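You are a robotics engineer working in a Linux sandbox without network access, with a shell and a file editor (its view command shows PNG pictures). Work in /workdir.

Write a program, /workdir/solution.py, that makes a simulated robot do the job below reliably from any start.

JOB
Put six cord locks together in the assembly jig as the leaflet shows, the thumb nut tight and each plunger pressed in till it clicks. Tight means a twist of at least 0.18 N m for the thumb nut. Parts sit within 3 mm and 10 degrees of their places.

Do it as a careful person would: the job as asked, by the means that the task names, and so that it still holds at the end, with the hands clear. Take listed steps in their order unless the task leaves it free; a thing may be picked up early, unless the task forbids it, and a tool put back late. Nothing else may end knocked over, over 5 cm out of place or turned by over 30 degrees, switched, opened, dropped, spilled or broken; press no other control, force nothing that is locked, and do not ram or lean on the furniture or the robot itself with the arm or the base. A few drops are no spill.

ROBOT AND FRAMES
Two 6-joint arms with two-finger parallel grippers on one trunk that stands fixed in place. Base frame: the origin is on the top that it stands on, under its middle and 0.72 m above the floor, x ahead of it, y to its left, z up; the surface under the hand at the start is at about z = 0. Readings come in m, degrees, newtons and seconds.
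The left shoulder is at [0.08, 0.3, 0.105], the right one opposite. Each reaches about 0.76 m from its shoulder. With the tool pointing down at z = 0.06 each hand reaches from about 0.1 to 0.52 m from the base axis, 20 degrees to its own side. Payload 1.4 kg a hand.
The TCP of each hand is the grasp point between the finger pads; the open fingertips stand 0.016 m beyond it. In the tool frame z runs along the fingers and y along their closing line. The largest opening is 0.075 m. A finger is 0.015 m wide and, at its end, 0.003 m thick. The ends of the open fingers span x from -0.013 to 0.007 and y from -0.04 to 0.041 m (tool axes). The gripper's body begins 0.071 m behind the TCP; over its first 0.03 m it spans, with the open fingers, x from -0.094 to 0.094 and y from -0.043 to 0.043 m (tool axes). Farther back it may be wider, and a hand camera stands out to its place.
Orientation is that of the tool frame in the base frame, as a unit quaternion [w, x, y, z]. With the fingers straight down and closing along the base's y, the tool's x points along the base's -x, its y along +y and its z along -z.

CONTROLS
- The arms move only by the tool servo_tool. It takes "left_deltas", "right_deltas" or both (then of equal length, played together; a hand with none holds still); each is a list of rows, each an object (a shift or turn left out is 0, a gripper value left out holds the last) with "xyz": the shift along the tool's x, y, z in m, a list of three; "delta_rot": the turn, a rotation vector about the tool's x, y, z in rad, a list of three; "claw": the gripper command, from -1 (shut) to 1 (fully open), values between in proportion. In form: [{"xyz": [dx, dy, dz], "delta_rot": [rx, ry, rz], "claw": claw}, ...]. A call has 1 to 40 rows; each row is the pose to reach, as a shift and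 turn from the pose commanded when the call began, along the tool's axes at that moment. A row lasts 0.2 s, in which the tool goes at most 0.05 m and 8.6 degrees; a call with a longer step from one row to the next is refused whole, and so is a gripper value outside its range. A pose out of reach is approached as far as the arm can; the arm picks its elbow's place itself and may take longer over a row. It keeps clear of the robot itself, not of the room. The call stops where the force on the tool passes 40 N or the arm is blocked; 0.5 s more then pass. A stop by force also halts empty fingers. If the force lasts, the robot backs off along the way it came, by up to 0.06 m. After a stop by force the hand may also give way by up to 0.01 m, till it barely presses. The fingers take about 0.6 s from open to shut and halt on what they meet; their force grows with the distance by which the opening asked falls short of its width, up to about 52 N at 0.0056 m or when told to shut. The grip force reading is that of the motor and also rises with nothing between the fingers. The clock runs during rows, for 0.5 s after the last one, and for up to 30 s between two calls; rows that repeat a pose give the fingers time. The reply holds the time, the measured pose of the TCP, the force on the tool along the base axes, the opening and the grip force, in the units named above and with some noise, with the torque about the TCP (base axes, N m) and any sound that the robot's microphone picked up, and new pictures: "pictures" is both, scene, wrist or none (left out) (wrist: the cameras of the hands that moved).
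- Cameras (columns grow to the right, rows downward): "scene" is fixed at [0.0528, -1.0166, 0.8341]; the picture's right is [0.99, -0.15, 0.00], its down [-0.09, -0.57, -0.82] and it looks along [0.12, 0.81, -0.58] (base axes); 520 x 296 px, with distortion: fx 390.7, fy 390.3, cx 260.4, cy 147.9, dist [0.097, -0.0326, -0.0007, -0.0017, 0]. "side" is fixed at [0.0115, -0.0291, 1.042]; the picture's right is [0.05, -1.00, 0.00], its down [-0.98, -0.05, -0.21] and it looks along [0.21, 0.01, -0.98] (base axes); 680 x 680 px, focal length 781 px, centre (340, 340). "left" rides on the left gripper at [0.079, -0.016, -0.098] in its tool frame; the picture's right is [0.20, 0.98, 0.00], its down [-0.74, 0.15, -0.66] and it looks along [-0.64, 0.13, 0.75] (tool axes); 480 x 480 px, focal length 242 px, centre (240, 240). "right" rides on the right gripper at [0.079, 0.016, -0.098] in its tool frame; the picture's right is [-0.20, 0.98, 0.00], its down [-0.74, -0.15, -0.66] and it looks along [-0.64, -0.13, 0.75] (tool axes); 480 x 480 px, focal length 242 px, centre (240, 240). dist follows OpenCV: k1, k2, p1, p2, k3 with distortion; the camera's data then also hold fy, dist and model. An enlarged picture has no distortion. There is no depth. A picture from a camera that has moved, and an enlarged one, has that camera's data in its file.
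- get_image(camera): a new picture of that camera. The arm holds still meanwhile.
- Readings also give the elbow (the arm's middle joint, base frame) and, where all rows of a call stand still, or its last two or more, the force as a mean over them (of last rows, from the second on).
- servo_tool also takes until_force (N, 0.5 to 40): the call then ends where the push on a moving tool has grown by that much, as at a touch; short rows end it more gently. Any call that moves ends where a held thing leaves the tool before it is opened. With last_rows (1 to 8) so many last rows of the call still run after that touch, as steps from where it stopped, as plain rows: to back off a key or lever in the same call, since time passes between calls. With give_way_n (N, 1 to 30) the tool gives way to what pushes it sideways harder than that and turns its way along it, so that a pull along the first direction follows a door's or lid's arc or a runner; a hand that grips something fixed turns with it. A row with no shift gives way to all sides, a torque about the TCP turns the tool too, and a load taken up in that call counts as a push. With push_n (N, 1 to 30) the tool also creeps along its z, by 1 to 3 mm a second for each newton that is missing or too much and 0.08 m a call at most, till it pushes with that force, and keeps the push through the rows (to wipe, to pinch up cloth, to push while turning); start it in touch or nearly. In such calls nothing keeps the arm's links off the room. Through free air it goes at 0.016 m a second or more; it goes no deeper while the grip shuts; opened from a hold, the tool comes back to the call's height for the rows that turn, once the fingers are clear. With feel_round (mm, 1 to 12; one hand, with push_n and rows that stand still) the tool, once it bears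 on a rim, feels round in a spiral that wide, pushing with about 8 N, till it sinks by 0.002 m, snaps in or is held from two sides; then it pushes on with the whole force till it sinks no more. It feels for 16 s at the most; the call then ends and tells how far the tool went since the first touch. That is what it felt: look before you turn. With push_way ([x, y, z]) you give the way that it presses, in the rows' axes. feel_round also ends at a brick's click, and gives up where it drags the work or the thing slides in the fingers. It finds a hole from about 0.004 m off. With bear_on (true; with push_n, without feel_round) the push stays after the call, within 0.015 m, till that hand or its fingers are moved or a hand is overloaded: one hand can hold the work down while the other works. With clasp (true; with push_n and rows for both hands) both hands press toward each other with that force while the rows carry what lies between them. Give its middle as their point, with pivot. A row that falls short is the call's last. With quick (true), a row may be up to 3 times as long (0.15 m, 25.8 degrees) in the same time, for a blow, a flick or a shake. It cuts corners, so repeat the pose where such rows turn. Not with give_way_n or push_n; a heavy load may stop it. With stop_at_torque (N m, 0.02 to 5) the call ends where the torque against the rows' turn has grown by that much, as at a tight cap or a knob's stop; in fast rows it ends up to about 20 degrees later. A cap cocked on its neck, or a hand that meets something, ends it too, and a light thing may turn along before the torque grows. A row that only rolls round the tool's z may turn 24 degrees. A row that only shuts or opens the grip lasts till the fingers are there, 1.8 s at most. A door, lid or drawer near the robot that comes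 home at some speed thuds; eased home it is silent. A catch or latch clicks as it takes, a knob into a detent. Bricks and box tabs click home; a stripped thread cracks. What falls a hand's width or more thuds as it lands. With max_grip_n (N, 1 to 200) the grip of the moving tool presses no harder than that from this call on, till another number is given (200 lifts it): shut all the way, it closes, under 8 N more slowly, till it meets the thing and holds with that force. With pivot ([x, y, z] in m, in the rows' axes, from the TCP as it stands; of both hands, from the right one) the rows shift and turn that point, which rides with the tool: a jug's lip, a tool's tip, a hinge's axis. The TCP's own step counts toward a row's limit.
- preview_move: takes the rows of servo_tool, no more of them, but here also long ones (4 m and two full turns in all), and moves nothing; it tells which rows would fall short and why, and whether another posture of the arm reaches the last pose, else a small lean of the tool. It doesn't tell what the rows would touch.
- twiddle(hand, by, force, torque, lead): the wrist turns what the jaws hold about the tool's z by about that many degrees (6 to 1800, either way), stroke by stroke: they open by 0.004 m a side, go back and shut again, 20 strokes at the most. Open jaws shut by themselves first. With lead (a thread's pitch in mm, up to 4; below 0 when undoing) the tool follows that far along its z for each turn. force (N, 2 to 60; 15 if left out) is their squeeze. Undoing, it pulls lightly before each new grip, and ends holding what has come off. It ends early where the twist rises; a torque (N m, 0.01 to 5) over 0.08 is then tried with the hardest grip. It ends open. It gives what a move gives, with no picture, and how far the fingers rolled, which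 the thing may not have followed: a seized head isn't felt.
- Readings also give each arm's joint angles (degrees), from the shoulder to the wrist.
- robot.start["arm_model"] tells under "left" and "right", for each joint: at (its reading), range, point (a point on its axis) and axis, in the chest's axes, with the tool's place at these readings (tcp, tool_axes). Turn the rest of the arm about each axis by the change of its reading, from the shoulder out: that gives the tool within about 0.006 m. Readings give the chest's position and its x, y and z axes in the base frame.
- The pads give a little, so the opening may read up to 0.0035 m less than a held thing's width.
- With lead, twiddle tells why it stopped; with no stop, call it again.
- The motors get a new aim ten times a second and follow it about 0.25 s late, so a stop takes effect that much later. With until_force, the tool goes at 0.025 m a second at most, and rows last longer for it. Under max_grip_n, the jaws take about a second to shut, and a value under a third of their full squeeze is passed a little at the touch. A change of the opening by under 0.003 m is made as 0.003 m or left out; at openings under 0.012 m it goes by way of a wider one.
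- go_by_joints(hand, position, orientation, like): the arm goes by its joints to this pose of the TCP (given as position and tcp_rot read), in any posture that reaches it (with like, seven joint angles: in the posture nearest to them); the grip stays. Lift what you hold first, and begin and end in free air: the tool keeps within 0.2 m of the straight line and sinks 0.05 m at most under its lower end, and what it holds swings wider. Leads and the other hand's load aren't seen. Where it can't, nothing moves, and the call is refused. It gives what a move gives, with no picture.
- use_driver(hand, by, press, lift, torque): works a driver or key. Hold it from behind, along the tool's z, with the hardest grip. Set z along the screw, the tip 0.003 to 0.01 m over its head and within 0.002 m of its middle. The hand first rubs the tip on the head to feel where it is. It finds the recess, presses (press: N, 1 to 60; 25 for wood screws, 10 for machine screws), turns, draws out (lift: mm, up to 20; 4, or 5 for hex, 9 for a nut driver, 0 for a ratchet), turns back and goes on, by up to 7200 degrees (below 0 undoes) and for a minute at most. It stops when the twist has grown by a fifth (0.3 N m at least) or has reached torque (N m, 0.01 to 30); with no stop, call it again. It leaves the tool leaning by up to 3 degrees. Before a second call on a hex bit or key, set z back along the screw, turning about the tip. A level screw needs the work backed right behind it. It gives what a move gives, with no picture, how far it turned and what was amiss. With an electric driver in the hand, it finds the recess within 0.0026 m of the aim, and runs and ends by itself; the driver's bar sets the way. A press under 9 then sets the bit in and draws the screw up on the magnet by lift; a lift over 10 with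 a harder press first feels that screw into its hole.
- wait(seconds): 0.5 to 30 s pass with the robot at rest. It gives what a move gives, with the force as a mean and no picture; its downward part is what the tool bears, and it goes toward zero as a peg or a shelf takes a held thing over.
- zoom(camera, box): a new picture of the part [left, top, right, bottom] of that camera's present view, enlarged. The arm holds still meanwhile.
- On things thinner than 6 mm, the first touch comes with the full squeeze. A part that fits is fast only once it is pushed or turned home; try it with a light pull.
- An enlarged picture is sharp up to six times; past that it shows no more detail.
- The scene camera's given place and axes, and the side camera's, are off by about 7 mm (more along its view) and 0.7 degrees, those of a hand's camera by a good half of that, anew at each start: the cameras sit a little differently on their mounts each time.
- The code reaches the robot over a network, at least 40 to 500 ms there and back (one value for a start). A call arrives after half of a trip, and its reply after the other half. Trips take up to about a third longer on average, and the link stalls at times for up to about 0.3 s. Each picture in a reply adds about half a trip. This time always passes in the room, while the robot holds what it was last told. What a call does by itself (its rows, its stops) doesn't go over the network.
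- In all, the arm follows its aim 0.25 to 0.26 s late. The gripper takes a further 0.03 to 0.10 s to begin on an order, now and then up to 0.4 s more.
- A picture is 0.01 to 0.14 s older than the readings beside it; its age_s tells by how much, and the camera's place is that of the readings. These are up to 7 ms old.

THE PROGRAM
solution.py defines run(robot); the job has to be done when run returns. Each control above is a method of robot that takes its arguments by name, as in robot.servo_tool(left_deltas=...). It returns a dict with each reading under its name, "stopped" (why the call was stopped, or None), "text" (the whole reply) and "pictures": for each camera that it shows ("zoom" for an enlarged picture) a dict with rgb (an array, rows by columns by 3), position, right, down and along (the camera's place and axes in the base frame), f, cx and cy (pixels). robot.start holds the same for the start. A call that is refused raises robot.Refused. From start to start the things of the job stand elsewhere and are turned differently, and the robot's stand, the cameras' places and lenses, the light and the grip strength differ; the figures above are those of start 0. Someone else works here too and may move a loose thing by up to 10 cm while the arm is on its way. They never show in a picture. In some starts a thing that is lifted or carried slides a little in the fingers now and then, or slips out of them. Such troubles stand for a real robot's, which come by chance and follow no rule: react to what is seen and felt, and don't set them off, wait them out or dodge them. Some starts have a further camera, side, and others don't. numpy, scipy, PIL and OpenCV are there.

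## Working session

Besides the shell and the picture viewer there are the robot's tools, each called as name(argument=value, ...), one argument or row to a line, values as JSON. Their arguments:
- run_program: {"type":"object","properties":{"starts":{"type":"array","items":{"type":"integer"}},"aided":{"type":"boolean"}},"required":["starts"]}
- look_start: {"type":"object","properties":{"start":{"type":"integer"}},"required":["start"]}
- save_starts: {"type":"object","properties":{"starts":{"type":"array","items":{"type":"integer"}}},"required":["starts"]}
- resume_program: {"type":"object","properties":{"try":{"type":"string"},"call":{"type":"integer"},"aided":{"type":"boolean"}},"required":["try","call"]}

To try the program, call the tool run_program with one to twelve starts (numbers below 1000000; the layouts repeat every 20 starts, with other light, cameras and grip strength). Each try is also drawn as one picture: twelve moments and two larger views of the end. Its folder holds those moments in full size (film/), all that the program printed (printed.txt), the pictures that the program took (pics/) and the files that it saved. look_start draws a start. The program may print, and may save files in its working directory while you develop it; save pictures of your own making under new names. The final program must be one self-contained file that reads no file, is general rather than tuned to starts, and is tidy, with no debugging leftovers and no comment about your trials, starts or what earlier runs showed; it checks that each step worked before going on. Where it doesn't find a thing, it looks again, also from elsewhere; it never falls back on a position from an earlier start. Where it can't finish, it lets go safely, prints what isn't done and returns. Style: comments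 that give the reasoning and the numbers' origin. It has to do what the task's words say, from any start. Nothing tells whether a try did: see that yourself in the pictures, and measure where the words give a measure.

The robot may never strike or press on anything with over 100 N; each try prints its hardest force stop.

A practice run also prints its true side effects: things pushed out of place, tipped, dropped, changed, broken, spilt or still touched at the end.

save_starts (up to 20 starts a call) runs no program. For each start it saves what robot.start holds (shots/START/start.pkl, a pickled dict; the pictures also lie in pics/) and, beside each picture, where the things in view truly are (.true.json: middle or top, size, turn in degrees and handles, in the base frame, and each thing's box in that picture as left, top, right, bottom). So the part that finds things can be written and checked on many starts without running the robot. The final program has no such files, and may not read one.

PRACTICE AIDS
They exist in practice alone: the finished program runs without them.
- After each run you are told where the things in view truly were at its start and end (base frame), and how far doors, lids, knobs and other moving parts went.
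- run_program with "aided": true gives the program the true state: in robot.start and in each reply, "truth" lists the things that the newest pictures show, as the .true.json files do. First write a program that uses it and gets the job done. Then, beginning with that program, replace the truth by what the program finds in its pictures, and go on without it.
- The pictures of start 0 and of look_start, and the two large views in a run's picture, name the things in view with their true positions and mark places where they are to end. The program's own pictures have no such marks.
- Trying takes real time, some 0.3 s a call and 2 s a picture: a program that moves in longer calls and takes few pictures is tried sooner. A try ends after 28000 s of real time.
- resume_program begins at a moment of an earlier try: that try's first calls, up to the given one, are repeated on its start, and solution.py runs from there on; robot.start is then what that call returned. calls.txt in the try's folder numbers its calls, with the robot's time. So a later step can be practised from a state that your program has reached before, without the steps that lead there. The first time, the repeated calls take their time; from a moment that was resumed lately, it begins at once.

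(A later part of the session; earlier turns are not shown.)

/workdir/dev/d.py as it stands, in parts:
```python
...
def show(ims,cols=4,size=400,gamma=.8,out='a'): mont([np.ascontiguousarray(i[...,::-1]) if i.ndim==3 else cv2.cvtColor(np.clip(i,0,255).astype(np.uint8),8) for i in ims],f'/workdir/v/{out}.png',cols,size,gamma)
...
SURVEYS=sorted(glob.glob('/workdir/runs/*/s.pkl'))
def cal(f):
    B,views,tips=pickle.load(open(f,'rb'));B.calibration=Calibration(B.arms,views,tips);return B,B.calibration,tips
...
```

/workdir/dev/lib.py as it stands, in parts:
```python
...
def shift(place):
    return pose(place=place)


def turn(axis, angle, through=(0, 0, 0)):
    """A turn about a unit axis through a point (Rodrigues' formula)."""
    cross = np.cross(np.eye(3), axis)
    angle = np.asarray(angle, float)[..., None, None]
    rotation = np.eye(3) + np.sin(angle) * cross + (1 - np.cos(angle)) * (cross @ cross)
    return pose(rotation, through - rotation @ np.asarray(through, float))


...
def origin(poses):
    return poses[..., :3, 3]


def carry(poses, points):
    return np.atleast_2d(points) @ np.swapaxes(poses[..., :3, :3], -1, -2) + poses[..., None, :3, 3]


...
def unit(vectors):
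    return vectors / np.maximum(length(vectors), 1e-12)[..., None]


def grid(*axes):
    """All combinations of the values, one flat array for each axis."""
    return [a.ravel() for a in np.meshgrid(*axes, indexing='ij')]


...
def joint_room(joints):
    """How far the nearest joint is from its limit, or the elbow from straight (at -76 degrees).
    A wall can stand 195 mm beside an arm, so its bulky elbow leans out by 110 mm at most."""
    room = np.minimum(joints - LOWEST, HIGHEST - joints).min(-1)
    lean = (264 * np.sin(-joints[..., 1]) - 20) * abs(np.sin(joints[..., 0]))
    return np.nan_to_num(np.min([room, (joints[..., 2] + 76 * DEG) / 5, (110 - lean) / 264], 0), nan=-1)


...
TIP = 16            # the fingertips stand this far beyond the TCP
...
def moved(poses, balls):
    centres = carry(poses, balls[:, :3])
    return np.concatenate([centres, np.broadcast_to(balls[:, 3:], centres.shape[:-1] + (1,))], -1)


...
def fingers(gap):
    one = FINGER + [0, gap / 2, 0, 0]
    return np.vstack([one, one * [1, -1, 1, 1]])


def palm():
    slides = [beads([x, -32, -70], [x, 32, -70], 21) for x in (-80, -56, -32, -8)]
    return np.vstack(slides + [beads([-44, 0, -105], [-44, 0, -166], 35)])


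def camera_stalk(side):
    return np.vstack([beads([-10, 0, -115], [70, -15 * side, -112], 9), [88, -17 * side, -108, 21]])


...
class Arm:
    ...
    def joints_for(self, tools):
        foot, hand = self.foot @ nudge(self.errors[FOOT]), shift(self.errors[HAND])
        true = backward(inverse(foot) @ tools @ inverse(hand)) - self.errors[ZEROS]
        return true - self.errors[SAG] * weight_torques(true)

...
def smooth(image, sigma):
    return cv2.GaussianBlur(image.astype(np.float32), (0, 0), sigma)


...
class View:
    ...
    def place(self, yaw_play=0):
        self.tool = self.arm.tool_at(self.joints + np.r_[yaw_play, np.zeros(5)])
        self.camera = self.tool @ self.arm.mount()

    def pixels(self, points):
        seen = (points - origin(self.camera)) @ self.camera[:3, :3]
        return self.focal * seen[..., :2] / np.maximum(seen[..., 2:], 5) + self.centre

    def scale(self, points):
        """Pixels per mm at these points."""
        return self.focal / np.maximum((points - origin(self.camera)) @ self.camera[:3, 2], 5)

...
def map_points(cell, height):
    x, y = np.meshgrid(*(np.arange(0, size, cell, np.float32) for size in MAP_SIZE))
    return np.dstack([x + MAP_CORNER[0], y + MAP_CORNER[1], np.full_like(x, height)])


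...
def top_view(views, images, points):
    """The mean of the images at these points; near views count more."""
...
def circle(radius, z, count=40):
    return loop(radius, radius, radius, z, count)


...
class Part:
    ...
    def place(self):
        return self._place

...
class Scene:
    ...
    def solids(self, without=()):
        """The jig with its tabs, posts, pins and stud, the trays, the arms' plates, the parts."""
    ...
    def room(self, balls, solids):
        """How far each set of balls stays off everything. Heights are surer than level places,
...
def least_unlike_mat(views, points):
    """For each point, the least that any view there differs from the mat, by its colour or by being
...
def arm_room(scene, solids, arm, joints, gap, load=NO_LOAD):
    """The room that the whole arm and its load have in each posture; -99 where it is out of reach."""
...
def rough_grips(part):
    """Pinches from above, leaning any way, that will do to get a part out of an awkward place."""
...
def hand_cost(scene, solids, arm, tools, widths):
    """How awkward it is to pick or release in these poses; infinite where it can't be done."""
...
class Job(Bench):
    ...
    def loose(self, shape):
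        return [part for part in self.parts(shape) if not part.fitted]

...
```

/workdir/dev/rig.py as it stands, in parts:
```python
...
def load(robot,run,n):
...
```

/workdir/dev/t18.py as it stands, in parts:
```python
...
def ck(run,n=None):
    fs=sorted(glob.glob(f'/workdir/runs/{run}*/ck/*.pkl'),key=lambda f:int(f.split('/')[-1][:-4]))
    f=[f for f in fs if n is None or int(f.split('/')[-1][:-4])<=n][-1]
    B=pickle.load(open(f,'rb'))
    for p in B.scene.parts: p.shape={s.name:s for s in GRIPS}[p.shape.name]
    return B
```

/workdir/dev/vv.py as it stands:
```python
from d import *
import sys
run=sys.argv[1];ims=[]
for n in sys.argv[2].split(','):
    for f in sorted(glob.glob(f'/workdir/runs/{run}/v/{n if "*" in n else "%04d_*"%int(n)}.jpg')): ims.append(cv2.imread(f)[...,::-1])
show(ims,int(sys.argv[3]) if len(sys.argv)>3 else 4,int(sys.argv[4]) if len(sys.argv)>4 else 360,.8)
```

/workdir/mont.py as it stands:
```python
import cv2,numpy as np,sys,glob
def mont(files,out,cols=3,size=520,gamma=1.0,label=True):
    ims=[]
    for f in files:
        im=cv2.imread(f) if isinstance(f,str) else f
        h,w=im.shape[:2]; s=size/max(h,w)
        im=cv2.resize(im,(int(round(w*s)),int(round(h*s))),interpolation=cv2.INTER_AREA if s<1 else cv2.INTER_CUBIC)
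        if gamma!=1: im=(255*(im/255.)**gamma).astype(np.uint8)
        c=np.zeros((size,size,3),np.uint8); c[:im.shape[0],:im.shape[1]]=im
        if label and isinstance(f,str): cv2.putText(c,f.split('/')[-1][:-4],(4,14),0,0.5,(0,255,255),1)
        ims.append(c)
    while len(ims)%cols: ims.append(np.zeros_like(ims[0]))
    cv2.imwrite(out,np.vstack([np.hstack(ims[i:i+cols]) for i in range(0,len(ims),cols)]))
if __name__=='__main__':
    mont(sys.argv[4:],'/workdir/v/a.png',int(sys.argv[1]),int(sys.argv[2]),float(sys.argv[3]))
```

View /workdir/v/a.png

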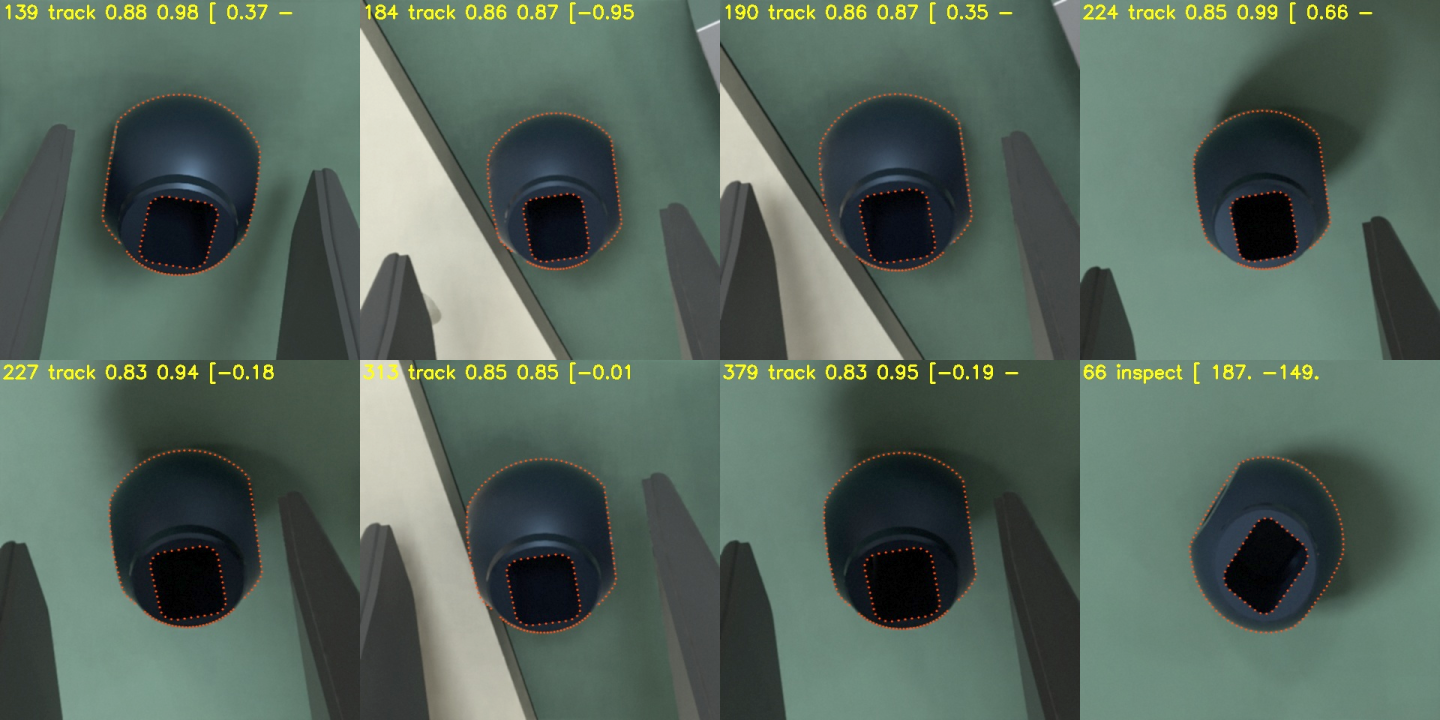

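```bash
cd /workdir/dev && cat > t41.py <<'E'
from d import *
f=glob.glob('/workdir/runs/'+sys.argv[1]+'/s.pkl')[0]
B,C,tips=cal(f)
ims=[]
for (arm,side),vs in tips.items():
    if arm.hand!=sys.argv[2]: continue
    m=C.tips[arm,side]*vs[0].focal+vs[0].centre
    print(side,[ (v.centre.round(1)) for v in vs])
    for v in vs:
        im=v.rgb.copy();cv2.circle(im,tuple(m.astype(int)),4,(255,0,0),-1);ims.append(im)
    green = np.percentile([each.rgb @ [-1., 1, 0] for each in vs], 70, axis=0)
    ims.append(cv2.normalize(smooth(green, 1), None, 0, 255, cv2.NORM_MINMAX, cv2.CV_8U))
show(ims,8,220)
E
python3 t41.py 042_start228 right; ls /workdir/runs/*/s.pkl | wc -l; df -h /workdir | tail -1
```

```text
1 [array([-174.5,  521.5]), array([-174.5,  521.5]), array([-174.5,  521.5]), array([-174.5,  521.5]), array([-174.5,  521.5]), array([-174.5,  521.5]), array([-174.5,  521.5])]
-1 [array([641.5, 377.5]), array([641.5, 377.5]), array([641.5, 377.5]), array([641.5, 377.5]), array([641.5, 377.5]), array([641.5, 377.5]), array([641.5, 377.5])]
46
/dev/vda        252G   15G   67G  19% /
```

View /workdir/v/a.png

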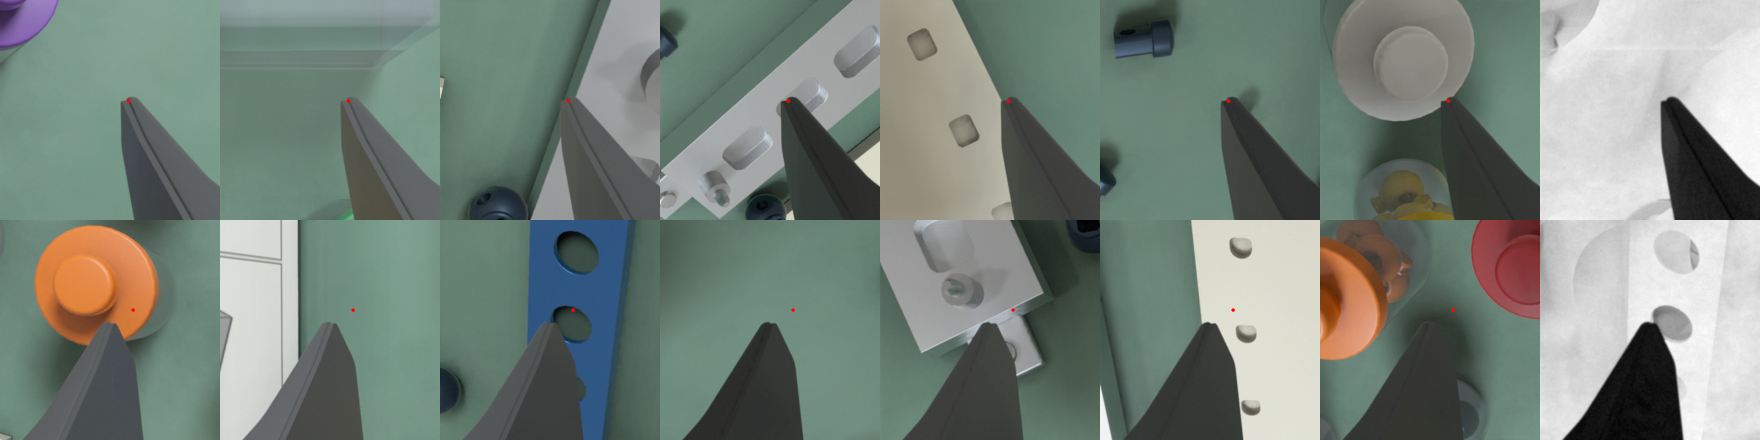

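```bash
cd /workdir/dev && cat > t42.py <<'E'
from d import *
def tipv(close_ups, side, mode):
    view = close_ups[0]
    g=np.array([smooth(each.rgb @ [-1., 1, 0],1) for each in close_ups])
    if mode=='max': green=g.max(0)
    elif mode=='clipmax':
        top=np.percentile(np.percentile(g,70,axis=0),60); green=np.minimum(g.max(0),top)
    elif mode=='abs':
        top=np.percentile(np.percentile(g,70,axis=0),60); green=np.minimum(np.sort(abs(g),0)[-2],top)
    elif mode=='top2': green=np.sort(g,0)[-2:].mean(0)
    green = window = cv2.normalize(green, None, 0, 255, cv2.NORM_MINMAX, cv2.CV_8U)
    ends = view.pixels(carry(view.tool, [[6, side * 39, TIP - 5], [6, side * 39, TIP]]))
    outward = unit(ends[1] - ends[0])
    for _ in range(2):
        grey = green < cv2.threshold(window, 0, 1, cv2.THRESH_OTSU)[0]
        _, labels, stats, _ = cv2.connectedComponentsWithStats(grey.astype(np.uint8))
        finger = np.argwhere(labels == 1 + stats[1:, cv2.CC_STAT_AREA].argmax())[:, ::-1]
        mark = finger[finger @ outward > (finger @ outward).max() - 12].mean(0)
        window = cv2.getRectSubPix(green, (60, 60), tuple(mark - 15 * outward))
    return mark,cv2.getRectSubPix(green, (120, 120), tuple(mark))
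ims=[];D=[]
for f in SURVEYS:
    try: B,C,tips=cal(f)
    except Exception as e: print(f,e);continue
    for (arm,side),vs in tips.items():
        m0=C.tips[arm,side]*vs[0].focal+vs[0].centre
        r=[tipv(vs,side,m) for m in ('max','clipmax','abs','top2')]
        M=np.array([m0]+[x[0] for x in r]);d=M-np.median(M,0);D.append(d)
        if abs(d).max()>2: print(f[-22:],arm.hand,side,len(vs),d.round(1).ravel())
        ims.append(r[3][1])
D=np.array(D);print(D.std(0).ravel(),abs(D).max(0).ravel())
show(ims,20,90)
E
python3 t42.py
```

```text
uns/029_start201/s.pkl right -1 7 [   0.1   -0.1  177.  -277.3   -0.4    0.7   -0.1    0.3    0.     0. ]
uns/029_start202/s.pkl right 1 7 [  -0.1    0.   -17.  -309.9    0.     0.     0.    -0.7    0.     0. ]
uns/029_start206/s.pkl right 1 7 [  -0.     0.    77.7 -248.6    0.2    0.8   -0.1    0.2    0.    -0. ]
uns/029_start207/s.pkl left -1 7 [   0.     0.   253.2 -141.1   -0.4    0.    -0.5    0.     0.1   -0.2]
uns/029_start212/s.pkl right 1 7 [ 0.  -2.4  0.1  0.1  0.5  0.3 -0.1 -0.2 -0.1  0. ]
uns/032_start201/s.pkl right -1 7 [   0.     0.   177.2 -283.8   -0.4    0.6   -0.3    0.5    0.    -0.2]
uns/032_start202/s.pkl right 1 7 [  -0.     0.1  -19.  -315.8    0.     0.1    0.    -0.6    0.     0. ]
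uns/033_start201/s.pkl right -1 7 [   0.2   -0.    79.4 -285.2   -0.4    0.8   -0.1    0.3    0.     0. ]
uns/033_start202/s.pkl right 1 7 [   0.     0.1  -27.4 -315.7   -0.     0.1    0.1   -0.6    0.     0. ]
uns/034_start201/s.pkl right -1 7 [   0.1   -0.1  196.2 -284.    -0.5    0.8   -0.     0.3    0.     0. ]
uns/034_start202/s.pkl right 1 7 [   0.     0.1  -23.4 -315.7    0.     0.1   -0.2   -0.5    0.     0. ]
uns/035_start206/s.pkl right 1 7 [  -0.1   -0.    76.2 -254.5    0.     0.6    0.1    0.4   -0.2    0. ]
uns/035_start207/s.pkl left -1 7 [   0.     0.   275.7 -291.9   -0.4    0.2   -0.4    0.1    0.2   -0.1]
uns/036_start212/s.pkl right 1 7 [ 10.9 -20.7  -0.5   0.2   0.    0.5   0.   -0.1  -0.3   0. ]
uns/036_start215/s.pkl left -1 7 [   0.2    0.1  150.  -214.    -0.1    0.     0.     0.    -0.    -0. ]
uns/036_start218/s.pkl left -1 7 [   0.     0.1  114.2 -267.9   -0.5    0.4   -0.2    0.     0.    -0.1]
uns/036_start218/s.pkl right -1 7 [  -0.     0.    25.2 -274.1   -0.1    0.1    0.     0.     0.    -0.3]
uns/042_start221/s.pkl left -1 7 [   0.     0.   117.6 -241.4   -0.2    0.4    0.     0.    -0.1   -0.2]
uns/042_start221/s.pkl right -1 7 [  -0.2    0.   200.1 -250.9    0.     0.7   -0.     0.1    0.4   -0.1]
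uns/042_start228/s.pkl right -1 7 [ 47.1 -33.5   0.1   0.   -0.1   0.5  -0.2   0.5   0.   -0.1]
uns/042_start232/s.pkl right -1 7 [  -0.1    0.   181.2 -264.3   -0.     0.6    0.1   -0.1    0.     0.2]
[ 3.56  2.89 44.37 80.84  0.19  0.2   0.15  0.21  0.08  0.08] [ 47.14  33.49 275.65 315.85   0.52   0.82   0.58   0.94   0.37   0.33]
```

View /workdir/v/a.png

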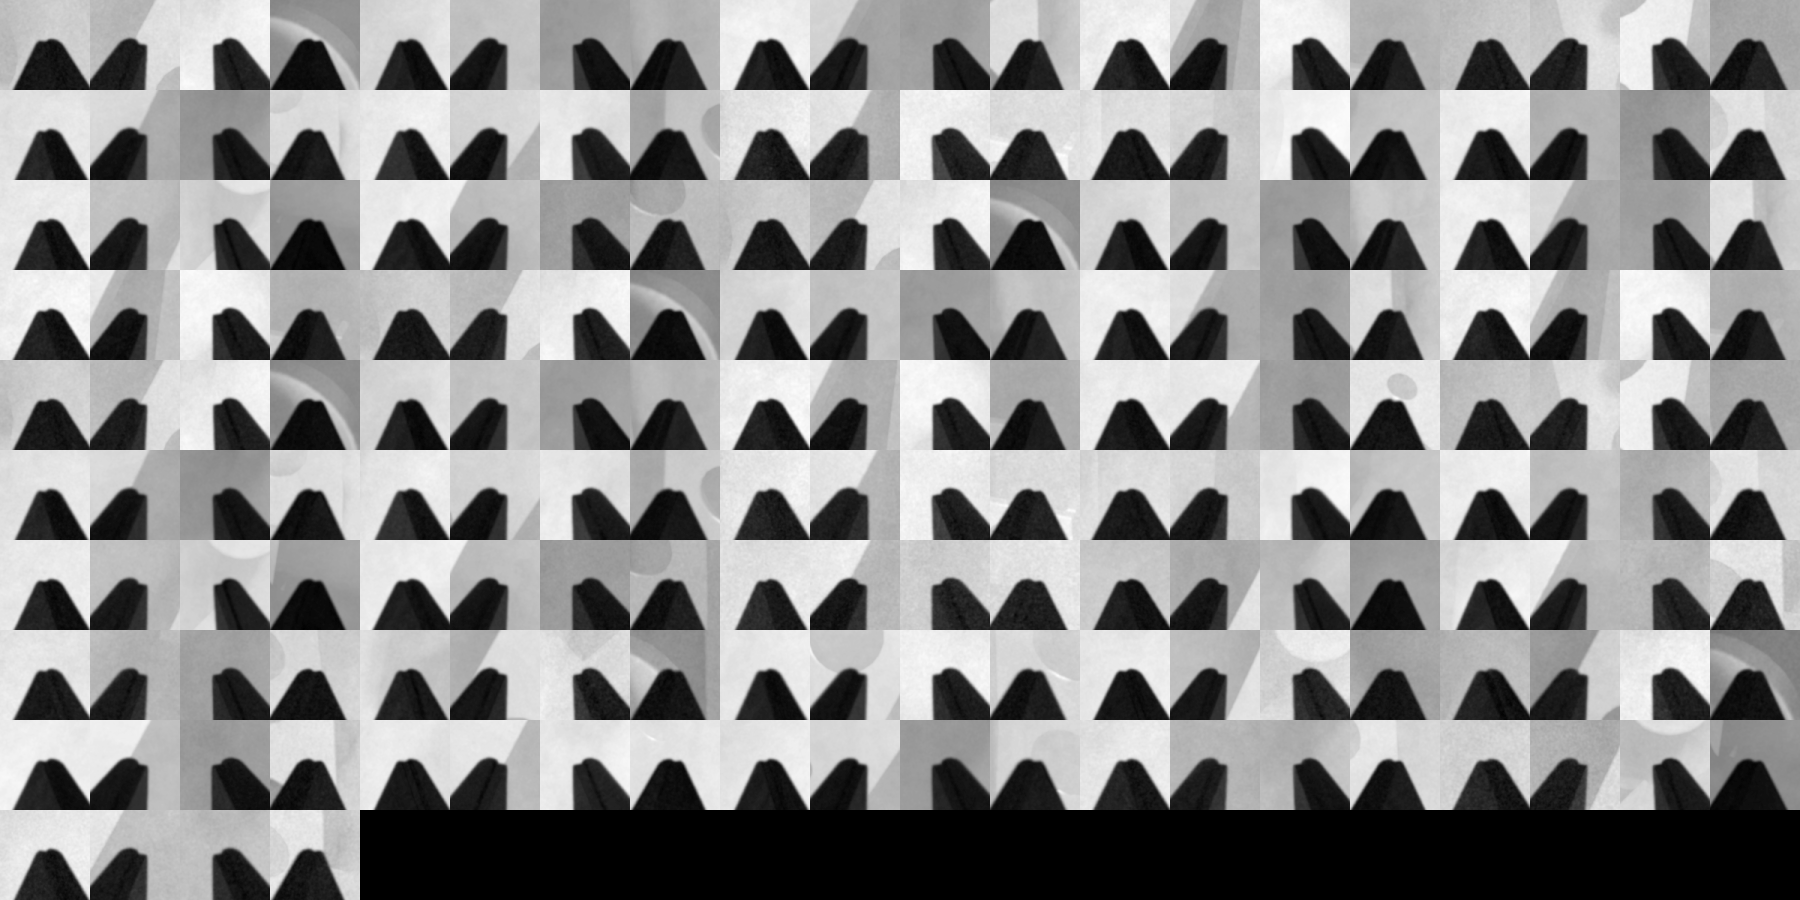

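```bash
cd /workdir && grep -n "plunger" runs/042_start221/log.txt | sed 's/np.float64//g;s/array//;s/  */ /g' | cut -c1-140 | head -50; cd dev; python3 vv.py 042_start221 '1259,1261' 2 360; cat t31.py; cat t18.py | head -20
```

```text
8:72 inspect [ 419. -144. 0.] 0.00 ('plunger', ([ 423.38, -142.91, 6.05]), (83.0), (0.74))
13:86 inspect [ 131. -139. 0.] 0.00 ('plunger', ([ 135.22, -138.21, 6.05]), (84.0), (0.83))
15:91 inspect [110. 47. 0.] 0.00 ('plunger', ([110.81, 43.63, 6.05]), (84.0), (0.89))
24:107 inspect [291. 88. 0.] 0.00 ('plunger', ([287.53, 85.08, 6.05]), (84.0), (0.63))
36:132 inspect [ 301. -201. 0.] 0.00 ('plunger', ([ 297.03, -200.9 , 5.83]), (78.0), (0.83))
61:220 inspect [ 516. -183. 0.] 0.00 ('plunger', ([ 514.19, -181.97, 5.83]), (79.0), (0.75))
437:746 move plunger [287.53 85.08 6.05] 34.78 left False [-0.99 -0. 0.1 ]
454:768 inspect [229.95 279.57 6.42] 0.00 ('plunger', ([230.32, 279.86, 6.05]), (83.0), (0.7))
456:768 move plunger [230.32 279.86 6.05] 18.32 left False [-0.99 0. 0.1 ]
471:795 inspect [300.39 400.5 11.51] 0.00 ('plunger', ([300.58, 400.06, 10.6 ]), (0.0), (0.87))
473:795 move plunger [300.58 400.06 10.6 ] 3.21 left True [-0. -0. 1.]
505:838 move plunger [110.81 43.63 6.05] 31.39 left False [-0.99 0. 0.1 ]
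506:840 move plunger [110.81 43.63 6.05] 31.40 left False [-0.99 0. 0.1 ]
523:878 inspect [230.26 280.66 11.66] 0.00 ('plunger', ([230.1 , 283.85, 10.6 ]), (0.0), (0.93))
525:878 move plunger [230.1 283.85 10.6 ] 2.71 left True [-0. 0. 1.]
551:920 move plunger [ 297.03 -200.9 5.83] 25.62 right False [0. 0.98 0.19]
566:941 inspect [ 210.29 -140.37 7.07] 0.00 ('plunger', ([ 210.05, -138.8 , 5.83]), (79.0), (0.92))
568:941 move plunger [ 210.05 -138.8 5.83] 31.10 left False [0. 0.98 0.19]
583:965 inspect [130.11 -80.83 5.7 ] 0.00 ('plunger', ([130.05, -80.41, 5.83]), (79.0), (0.8))
585:965 move plunger [130.05 -80.41 5.83] 20.46 right False [-0. 0.98 0.19]
602:1001 inspect [130.3 50.33 11.13] 0.00 ('plunger', ([131.01, 50.72, 10.6 ]), (0.0), (0.85))
604:1001 move plunger [131.01 50.72 10.6 ] 4.33 left True [-0. -0. 1.]
642:1057 move plunger [ 135.22 -138.21 6.05] 19.24 right False [-0.99 -0. 0.1 ]
645:1069 inspect [ 135.27 -139.84 6.04] 0.00 ('plunger', ([ 136.51, -137.93, 6.05]), (84.0), (0.76))
647:1069 move plunger [ 136.51 -137.93 6.05] 31.25 right False [-0.99 0. 0.1 ]
648:1070 move plunger [ 136.51 -137.93 6.05] 30.38 left False [-0.99 0. 0.1 ]
663:1100 inspect [ 119.85 -120.35 5.74] 0.00 ('plunger', ([ 118.84, -120.36, 6.05]), (83.0), (0.69))
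665:1100 move plunger [ 118.84 -120.36 6.05] 20.96 right False [-0.99 -0. 0.1 ]
680:1133 inspect [119.43 141.57 12.07] 0.00 ('plunger', ([119.84, 142.92, 10.6 ]), (0.0), (0.85))
682:1133 move plunger [119.84 142.92 10.6 ] 3.86 left True [0. 0. 1.]
717:1181 move plunger [ 423.38 -142.91 6.05] 32.81 right False [-0.99 -0. 0.1 ]
737:1216 inspect [ 210.11 -139.69 11.54] 0.00 ('plunger', ([ 209.47, -138.82, 10.6 ]), (0.0), (0.89))
739:1216 move plunger [ 209.47 -138.82 10.6 ] 3.17 right True [-0. -0. 1.]
771:1259 inspect [ 514.19 -181.97 5.83] 0.00 ('plunger', ([ 514.81, -183.87, 5.83]), (79.0), (0.84))
772:1259 TROUBLE no hand can get at the plunger
773:1261 inspect [ 514.81 -183.87 5.83] 0.00 ('plunger', ([ 514.81, -183.81, 5.83]), (79.0), (0.79))
774:1261 TROUBLE no hand can get at the plunger
775:1263 inspect [ 514.81 -183.81 5.83] 0.00 ('plunger', ([ 514.67, -183.13, 5.83]), (79.0), (0.82))
776:1263 TROUBLE no hand can get at the plunger
777:1265 inspect [ 514.67 -183.13 5.83] 0.00 ('plunger', ([ 514.35, -182.23, 5.83]), (79.0), (0.8))
778:1265 TROUBLE no hand can get at the plunger
779:1267 inspect [ 514.35 -182.23 5.83] 0.00 ('plunger', ([ 513.8 , -181.53, 5.83]), (79.0), (0.8))
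780:1267 TROUBLE no hand can get at the plunger
781:1269 inspect [ 513.8 -181.53 5.83] 0.00 ('plunger', ([ 514.09, -181.56, 5.83]), (79.0), (0.82))
782:1269 TROUBLE no hand can get at the plunger
783:1271 inspect [ 514.09 -181.56 5.83] 0.00 ('plunger', ([ 514.46, -184.15, 5.83]), (79.0), (0.82))
784:1271 TROUBLE no hand can get at the plunger
785:1273 inspect [ 514.46 -184.15 5.83] 0.00 ('plunger', ([ 514.55, -184.06, 5.83]), (79.0), (0.83))
786:1273 TROUBLE no hand can get at the plunger
787:1275 inspect [ 514.55 -184.06 5.83] 0.00 ('plunger', ([ 514.44, -181.8 , 5.83]), (79.0), (0.8))
from t18 import *
B=ck('036_start216');p=B.loose(SPRING)[0];J=B.scene.jig
print(carry(inverse(J),p.middle))
def tryit(p):
    goals=[(J@flat(0,PLACES[p.shape][0],yaw*DEG,z),c) for yaw in RELEASES[p.shape][0] for z,c in RELEASES[p.shape][1]]
    t=time.time()
    try:
        m=Transfer(B.scene,B.arms,p,goals,B.luck).plan();T=p.place@m.grip
        return '%.1f %s w%d last %d tilt %.0f %.1fs'%(m.cost,m.arm.hand,m.width,m.last,180-tilt_of(T)/DEG,time.time()-t)
    except Trouble as e: return 'NONE'
p.failures=0
if __name__=='__main__':
  for xyz in ((13,-149,10),(12,-147,10),(10,-144,10),(16,-147,5),(16,-144,5),(20,-144,5),(30,-100,5),(32,-100,5),(35,-100,5)):
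    p.place=J@shift(xyz);print(xyz,tryit(p))
  for xyz,yaw in (((30,-100,3.5),0),((31.5,-100,3.5),90),((22,-100,19.5),0),((10,-90,33.5),0)):
    p.place=J@shift(xyz)@turn(Z,yaw*DEG)@turn(X,90*DEG);print('lying',xyz,yaw,tryit(p))
  p.shape=PLUNGER
  for x,yaw in ((33,0),(37,90),(37,270),(37,45),(40,0),(42,90)):
    p.place=J@laid_down(PLUNGER,(turn(Z,yaw*DEG)@turn(X,79*DEG))[None],np.array([x,-90,0]),0)[0];print('plunger',x,yaw,tryit(p))
from d import *
def ck(run,n=None):
    fs=sorted(glob.glob(f'/workdir/runs/{run}*/ck/*.pkl'),key=lambda f:int(f.split('/')[-1][:-4]))
    f=[f for f in fs if n is None or int(f.split('/')[-1][:-4])<=n][-1]
    B=pickle.load(open(f,'rb'))
    for p in B.scene.parts: p.shape={s.name:s for s in GRIPS}[p.shape.name]
    return B
```

View /workdir/runs/042_start221/film.png

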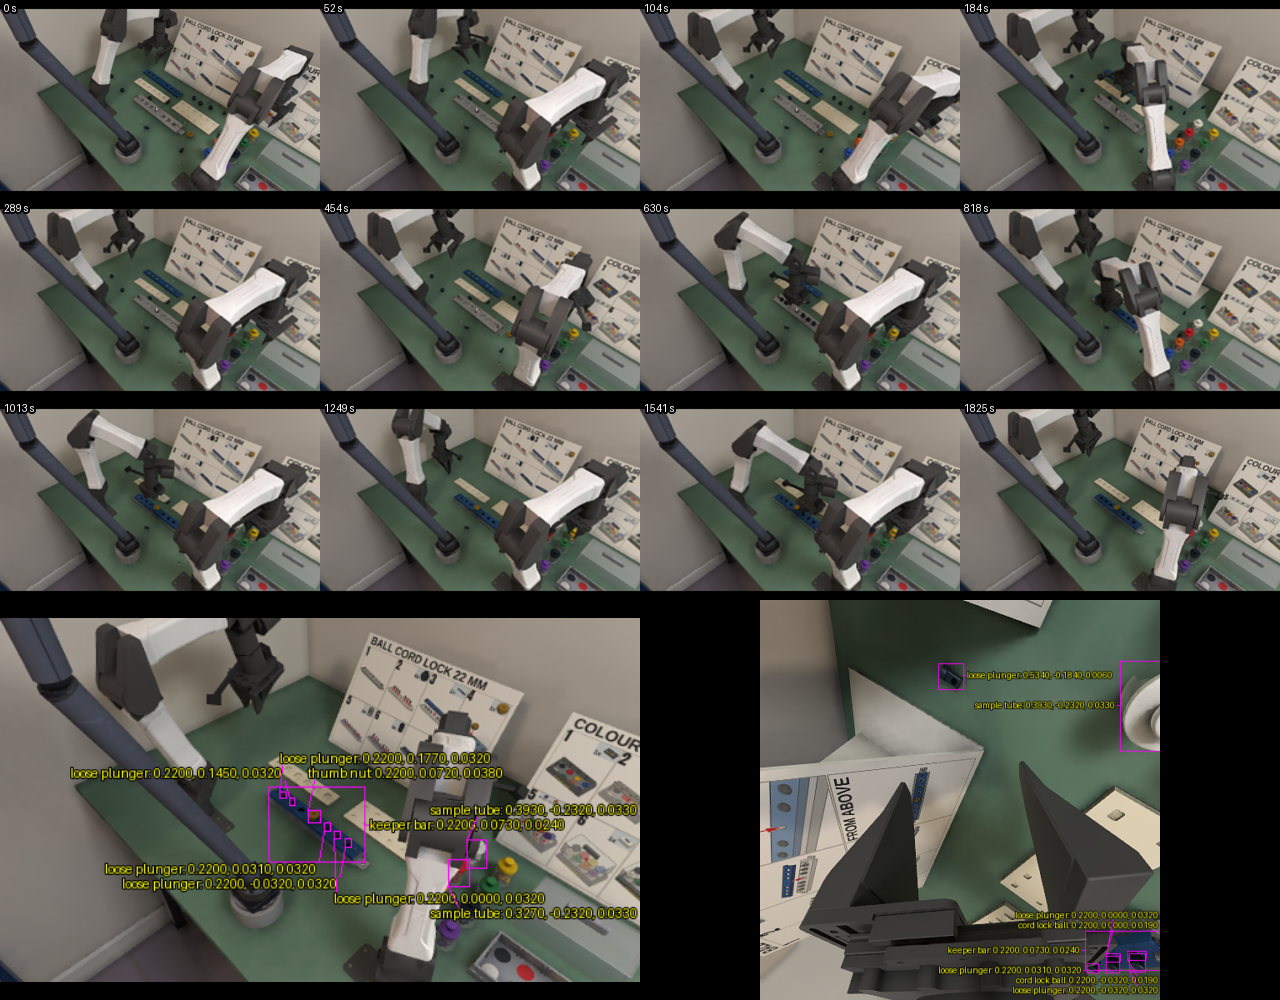

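```bash
cd /workdir/dev && cat > t43.py <<'E'
from t18 import *
run=sys.argv[1]
B=ck(run);S=B.scene
_,views,tips=pickle.load(open(glob.glob(f'/workdir/runs/{run}/s.pkl')[0],'rb'))
for v in views:
    v.arm=[a for a in B.arms if a.hand==v.arm.hand][0];v.place()
P=map_points(1,0)
im=np.dstack([top_view(views,[v.rgb[...,k] for v in views],P) for k in range(3)]).clip(0,255).astype(np.uint8)
u=least_unlike_mat(views,P+2*Z)
im2=cv2.cvtColor((u*800).clip(0,255).astype(np.uint8),8)
for I in im,im2:
  for F,c in ((S.walls,(255,0,0)),(S.tubes,(0,0,255))):
    m=cv2.resize((F<0).astype(np.uint8),None,fx=2,fy=2,interpolation=0)
    cv2.drawContours(I,cv2.findContours(m,1,1)[0],-1,c,1)
  for p in S.parts: cv2.circle(I,tuple((p.middle[:2]-MAP_CORNER).astype(int)),6,(255,255,0),1)
cv2.imwrite('/workdir/v/a.png',np.hstack([im,im2])[...,::-1])
E
python3 t43.py 042_start221
```

```text
(no output)
```

View /workdir/v/a.png

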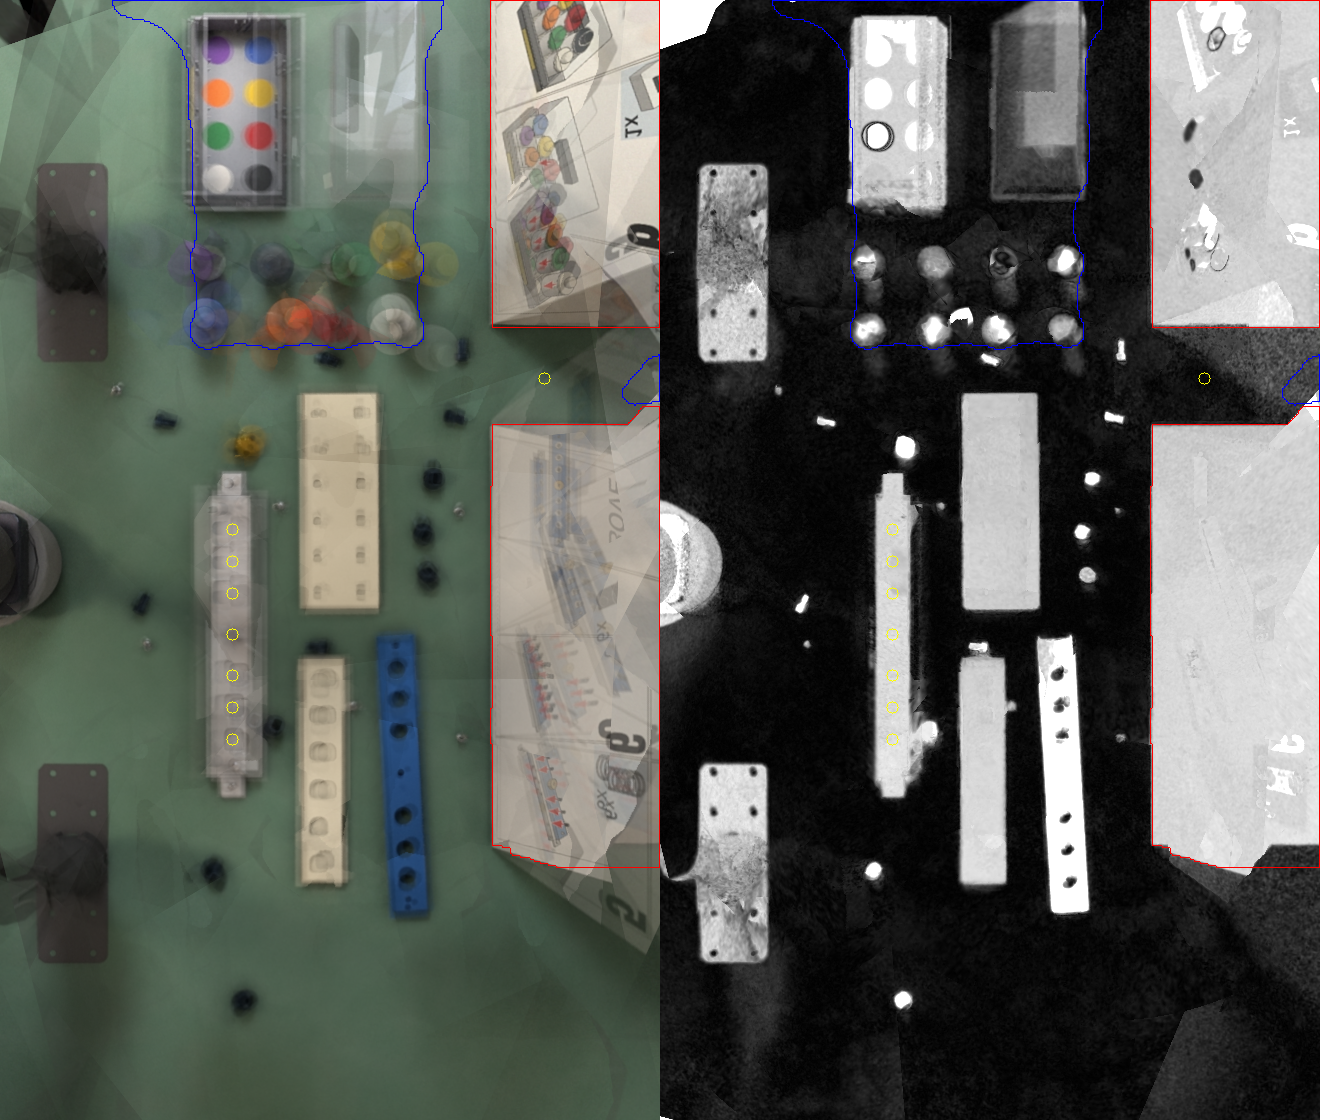

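```bash
cd /workdir/dev && cat > t44.py <<'E'
from t18 import *
B=ck('042_start221');S=B.scene;p=B.loose(PLUNGER)[0];print(p.middle,p.place[:3,:3])
sol=S.solids([p])
for arm in B.arms:
  out=unit(np.cross(p.middle-origin(arm.foot),Z))
  print(arm.hand)
  yaws=np.arange(0,360,15)
  print('   ',' '.join('%4d'%y for y in yaws))
  for lean in range(0,70,8):
    T=shift(p.middle-2*Z)@turn(out,lean*DEG)@turn(Z,yaws*DEG)@TOOL_DOWN@shift(-TIP*Z)
    j=arm.joints_for(T)
    print('%3d'%lean,' '.join('%4.0f'%r for r in arm_room(S,sol,arm,j,24)))
G=rough_grips(p);T=p.place@G.tools
for arm in B.arms:
    c=hand_cost(S,sol,arm,T,G.widths);print(np.isfinite(c).sum(),len(c))
    c=hand_cost(S,sol,arm,p.place@GRIPS[PLUNGER].tools,GRIPS[PLUNGER].widths);print(np.isfinite(c).sum(),len(c))
E
python3 t44.py
```

```text
[ 514.19 -181.97    5.83] [[ 0.17 -0.19  0.97]
 [ 0.99  0.03 -0.16]
 [ 0.    0.98  0.19]]
left
       0   15   30   45   60   75   90  105  120  135  150  165  180  195  210  225  240  255  270  285  300  315  330  345
  0  -99  -99  -99  -99  -99  -99  -99  -99  -99  -99  -99  -99  -99  -99  -99  -99  -99  -99  -99  -99  -99  -99  -99  -99
  8  -99  -99  -99  -99  -99  -99  -99  -99  -99  -99  -99  -99  -99  -99  -99  -99  -99  -99  -99  -99  -99  -99  -99  -99
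 16  -99  -99  -99  -99  -99  -99  -99  -99  -99  -99  -99  -99  -99  -99  -99  -99  -99  -99  -99  -99  -99  -99  -99  -99
 24  -99  -99  -99  -99  -99  -99  -99  -99  -99  -99  -99  -99  -99  -99  -99  -99  -99  -99  -99  -99  -99  -99  -99  -99
 32  -99  -99  -99  -99  -74  -99  -99  -99  -99  -99  -99  -99  -99  -69  -99  -99  -99  -99  -99  -99  -99  -99  -99  -99
 40  -99  -75  -75  -75  -76  -99  -99  -99  -99  -99  -99  -99  -99  -60  -58  -50  -37  -36  -99  -99  -99  -99  -99  -99
 48  -67  -78  -76  -77  -78  -99  -99  -99  -99  -99  -99  -99  -99  -74  -54  -47  -46  -45  -40  -34  -38  -39  -44  -51
 56  -73  -75  -79  -78 -103  -99  -99  -99  -99  -99  -99  -99  -99 -165  -82  -51  -55  -53  -85 -134 -153 -143 -103  -60
 64  -70  -75  -82  -83 -187  -99  -99  -99  -99  -99  -99  -99  -99 -254 -165  -69  -62 -125 -206 -259 -281 -270 -226 -154
right
       0   15   30   45   60   75   90  105  120  135  150  165  180  195  210  225  240  255  270  285  300  315  330  345
  0  -99  -99  -99  -60  -60  -61  -63  -62  -60  -99  -99  -99  -99  -99  -99  -99  -99  -62  -55  -55  -60  -54  -43  -26
  8   -8  -29  -46  -57  -55  -55  -58  -45  -47  -99  -99  -99  -99  -99  -99  -99  -99  -54  -58  -52  -56  -57  -46  -30
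 16  -12  -25  -42  -53  -49  -49  -51  -37  -31  -99  -99  -99  -99  -99  -99  -99  -99  -42  -56  -55  -55  -58  -49  -33
 24  -15  -20  -38  -44  -36  -43  -37  -24  -16  -99  -99  -99  -99  -99  -99  -99  -99  -33  -46  -54  -48  -54  -52  -37
 32  -19  -16  -35  -34  -31  -36  -26  -24  -27  -99  -99  -99  -99  -99  -99  -99  -99  -29  -37  -50  -47  -50  -50  -40
 40  -23  -13  -38  -33  -32  -36  -37  -34  -38  -99  -99  -99  -99  -99  -99  -99  -99  -38  -37  -40  -45  -41  -47  -44
 48  -29  -19  -37  -36  -41  -46  -46  -43  -47  -99  -99  -99  -99  -99  -99  -99  -99  -79  -47  -43  -46  -45  -40  -34
 56 -110 -146 -152 -128  -75  -54  -54  -51  -95  -99  -99  -99  -99  -99  -99  -99  -99 -170  -90  -51  -55  -54  -48  -47
 64 -234 -273 -280 -253 -196 -112  -61  -74 -179  -99  -99  -99  -99  -99  -99  -99  -99 -261 -173  -70  -61  -61  -72 -165
0 5400
0 1496
0 5400
0 1496
```

```bash
cd /workdir/dev && cat > t45.py <<'E'
from t18 import *
B=ck('042_start221');S=B.scene;p=B.loose(PLUNGER)[0]
sol=S.solids([p]);arm=B.arms[1]
yaw,lx,ly=grid(np.arange(0,360,4),np.arange(-40,41,4),np.arange(-56,20,4))
T=shift(p.middle-2*Z)@turn(Y,ly*DEG)@turn(X,lx*DEG)@turn(Z,yaw*DEG)@TOOL_DOWN@shift(-TIP*Z)
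j=arm.joints_for(T);ok=joint_room(j)>3*DEG
yaw,lx,ly,T,j=[a[ok] for a in (yaw,lx,ly,T,j)];print(len(j))
for lean in (.35,.45):
  lib.LEAFLET_LEAN=lean
  r=np.concatenate([arm_room(S,sol,arm,x,16) for x in np.array_split(j,20)])
  for sel in (abs((yaw+180)%360-180)<40,(yaw>60)&(yaw<180),(yaw>180)&(yaw<300)):
    k=np.flatnonzero(sel)[r[sel].argmax()];print(lean,r[k],yaw[k],lx[k],ly[k],j[k]/DEG,[S.room(moved(T[k],b),sol) for b in (fingers(16),palm()[:16],palm()[16:],camera_stalk(-1))])
E
python3 t45.py; ls /workdir/dev /workdir/exp /workdir/runs/042_start221/film
```

```text
18805
0.35 -9.4375 8 8 -44 [ 15.69  19.21  26.77 -95.63  -3.7   -0.43] [np.float64(-2.7801456451416016), np.float64(-9.4375), np.float64(15.0), np.float64(-4.124607086181641)]
0.35 -9.490429878234863 112 12 -28 [ 19.05  21.04  21.99 -78.13   2.04  98.05] [np.float64(-9.35260009765625), np.float64(-5.991569519042969), np.float64(15.0), np.float64(-8.0)]
0.35 -12.417243003845215 260 -8 -32 [  16.54   19.92   24.19  -77.9   -17.28 -111.74] [np.float64(-12.269775390625), np.float64(-12.11201286315918), np.float64(12.744285583496094), np.float64(-5.649219512939453)]
0.45 -6.767292022705078 8 8 -44 [ 15.69  19.21  26.77 -95.63  -3.7   -0.43] [np.float64(-2.7801456451416016), np.float64(-6.767292022705078), np.float64(15.0), np.float64(-4.124607086181641)]
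0.45 -6.540811538696289 112 12 -24 [ 18.5   23.01  16.81 -71.09   3.44  97.94] [np.float64(-6.431724548339844), np.float64(-1.9290695190429688), np.float64(15.0), np.float64(-3.8125)]
0.45 -9.203810691833496 260 -8 -28 [  16.05   21.84   19.05  -70.76  -16.06 -111.82] [np.float64(-9.085824966430664), np.float64(-8.17451286315918), np.float64(15.0), np.float64(-1.086721420288086)]
/workdir/dev:
007_start0.pkl
007_start0_b.pkl
007_start0_c.pkl
007_start16.pkl
007_start16_b.pkl
007_start5.pkl
007_start5_b.pkl
008.pkl
__pycache__
c100.pkl
c105.pkl
d.py
design.py
dims.py
dims2.py
ed.py
fitcal.py
kfit.py
kin.py
lib.py
load.py
old.py
ov.py
press.pkl
prev.py
prev2.py
prev3.py
rig.py
st.py
t1.py
t10.py
t11.py
t12.py
t13.py
t14.py
t15.py
t16.py
t17.py
t18.py
t19.py
t2.py
t20.py
t21.py
t22.py
t23.py
t24.py
t25.py
t26.py
t27.py
t28.py
t29.py
t3.py
t30.py
t31.py
t4.py
t40.py
t41.py
t42.py
t43.py
t44.py
t45.py
t5.py
t6.py
t7.py
t8.py
t9.py
vv.py

/workdir/exp:
e1.py
e2.py
e3.py
full.py
insp.py
p1.py
p2.py
prev.py
surv.py

/workdir/runs/042_start221/film:
00_0s.png
01_52s.png
02_104s.png
03_184s.png
04_289s.png
05_454s.png
06_630s.png
07_818s.png
08_1013s.png
09_1249s.png
10_1541s.png
11_1825s.png
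```

```bash
cd /workdir/dev && cat > t46.py <<'E'
from t18 import *
run='042_start221'
B=ck(run);S=B.scene
_,views,tips=pickle.load(open(glob.glob(f'/workdir/runs/{run}/s.pkl')[0],'rb'))
ims=[]
for v in views:
    v.arm=[a for a in B.arms if a.hand==v.arm.hand][0];v.place()
    im=cv2.resize(v.rgb,None,fx=2,fy=2);n=0
    for y in (-136,-234):
      for lean,c in ((.35,(255,0,0)),(.45,(0,0,255))):
        z=np.arange(0,300,10.);W=np.c_[462+lean*z,y+0*z,z];W=W[v.scale(W)<20]
        for p in v.pixels(W)*2+.5:
            n+=(abs(p-480)<480).all();cv2.circle(im,tuple((np.clip(p,-99,1999)*16).astype(int)),32,c,-1,16,4)
    if n>30: ims.append((n,im))
print(len(ims));show([i for n,i in sorted(ims,key=lambda a:-a[0])[:6]],3,600)
E
python3 t46.py
```

```text
9
```

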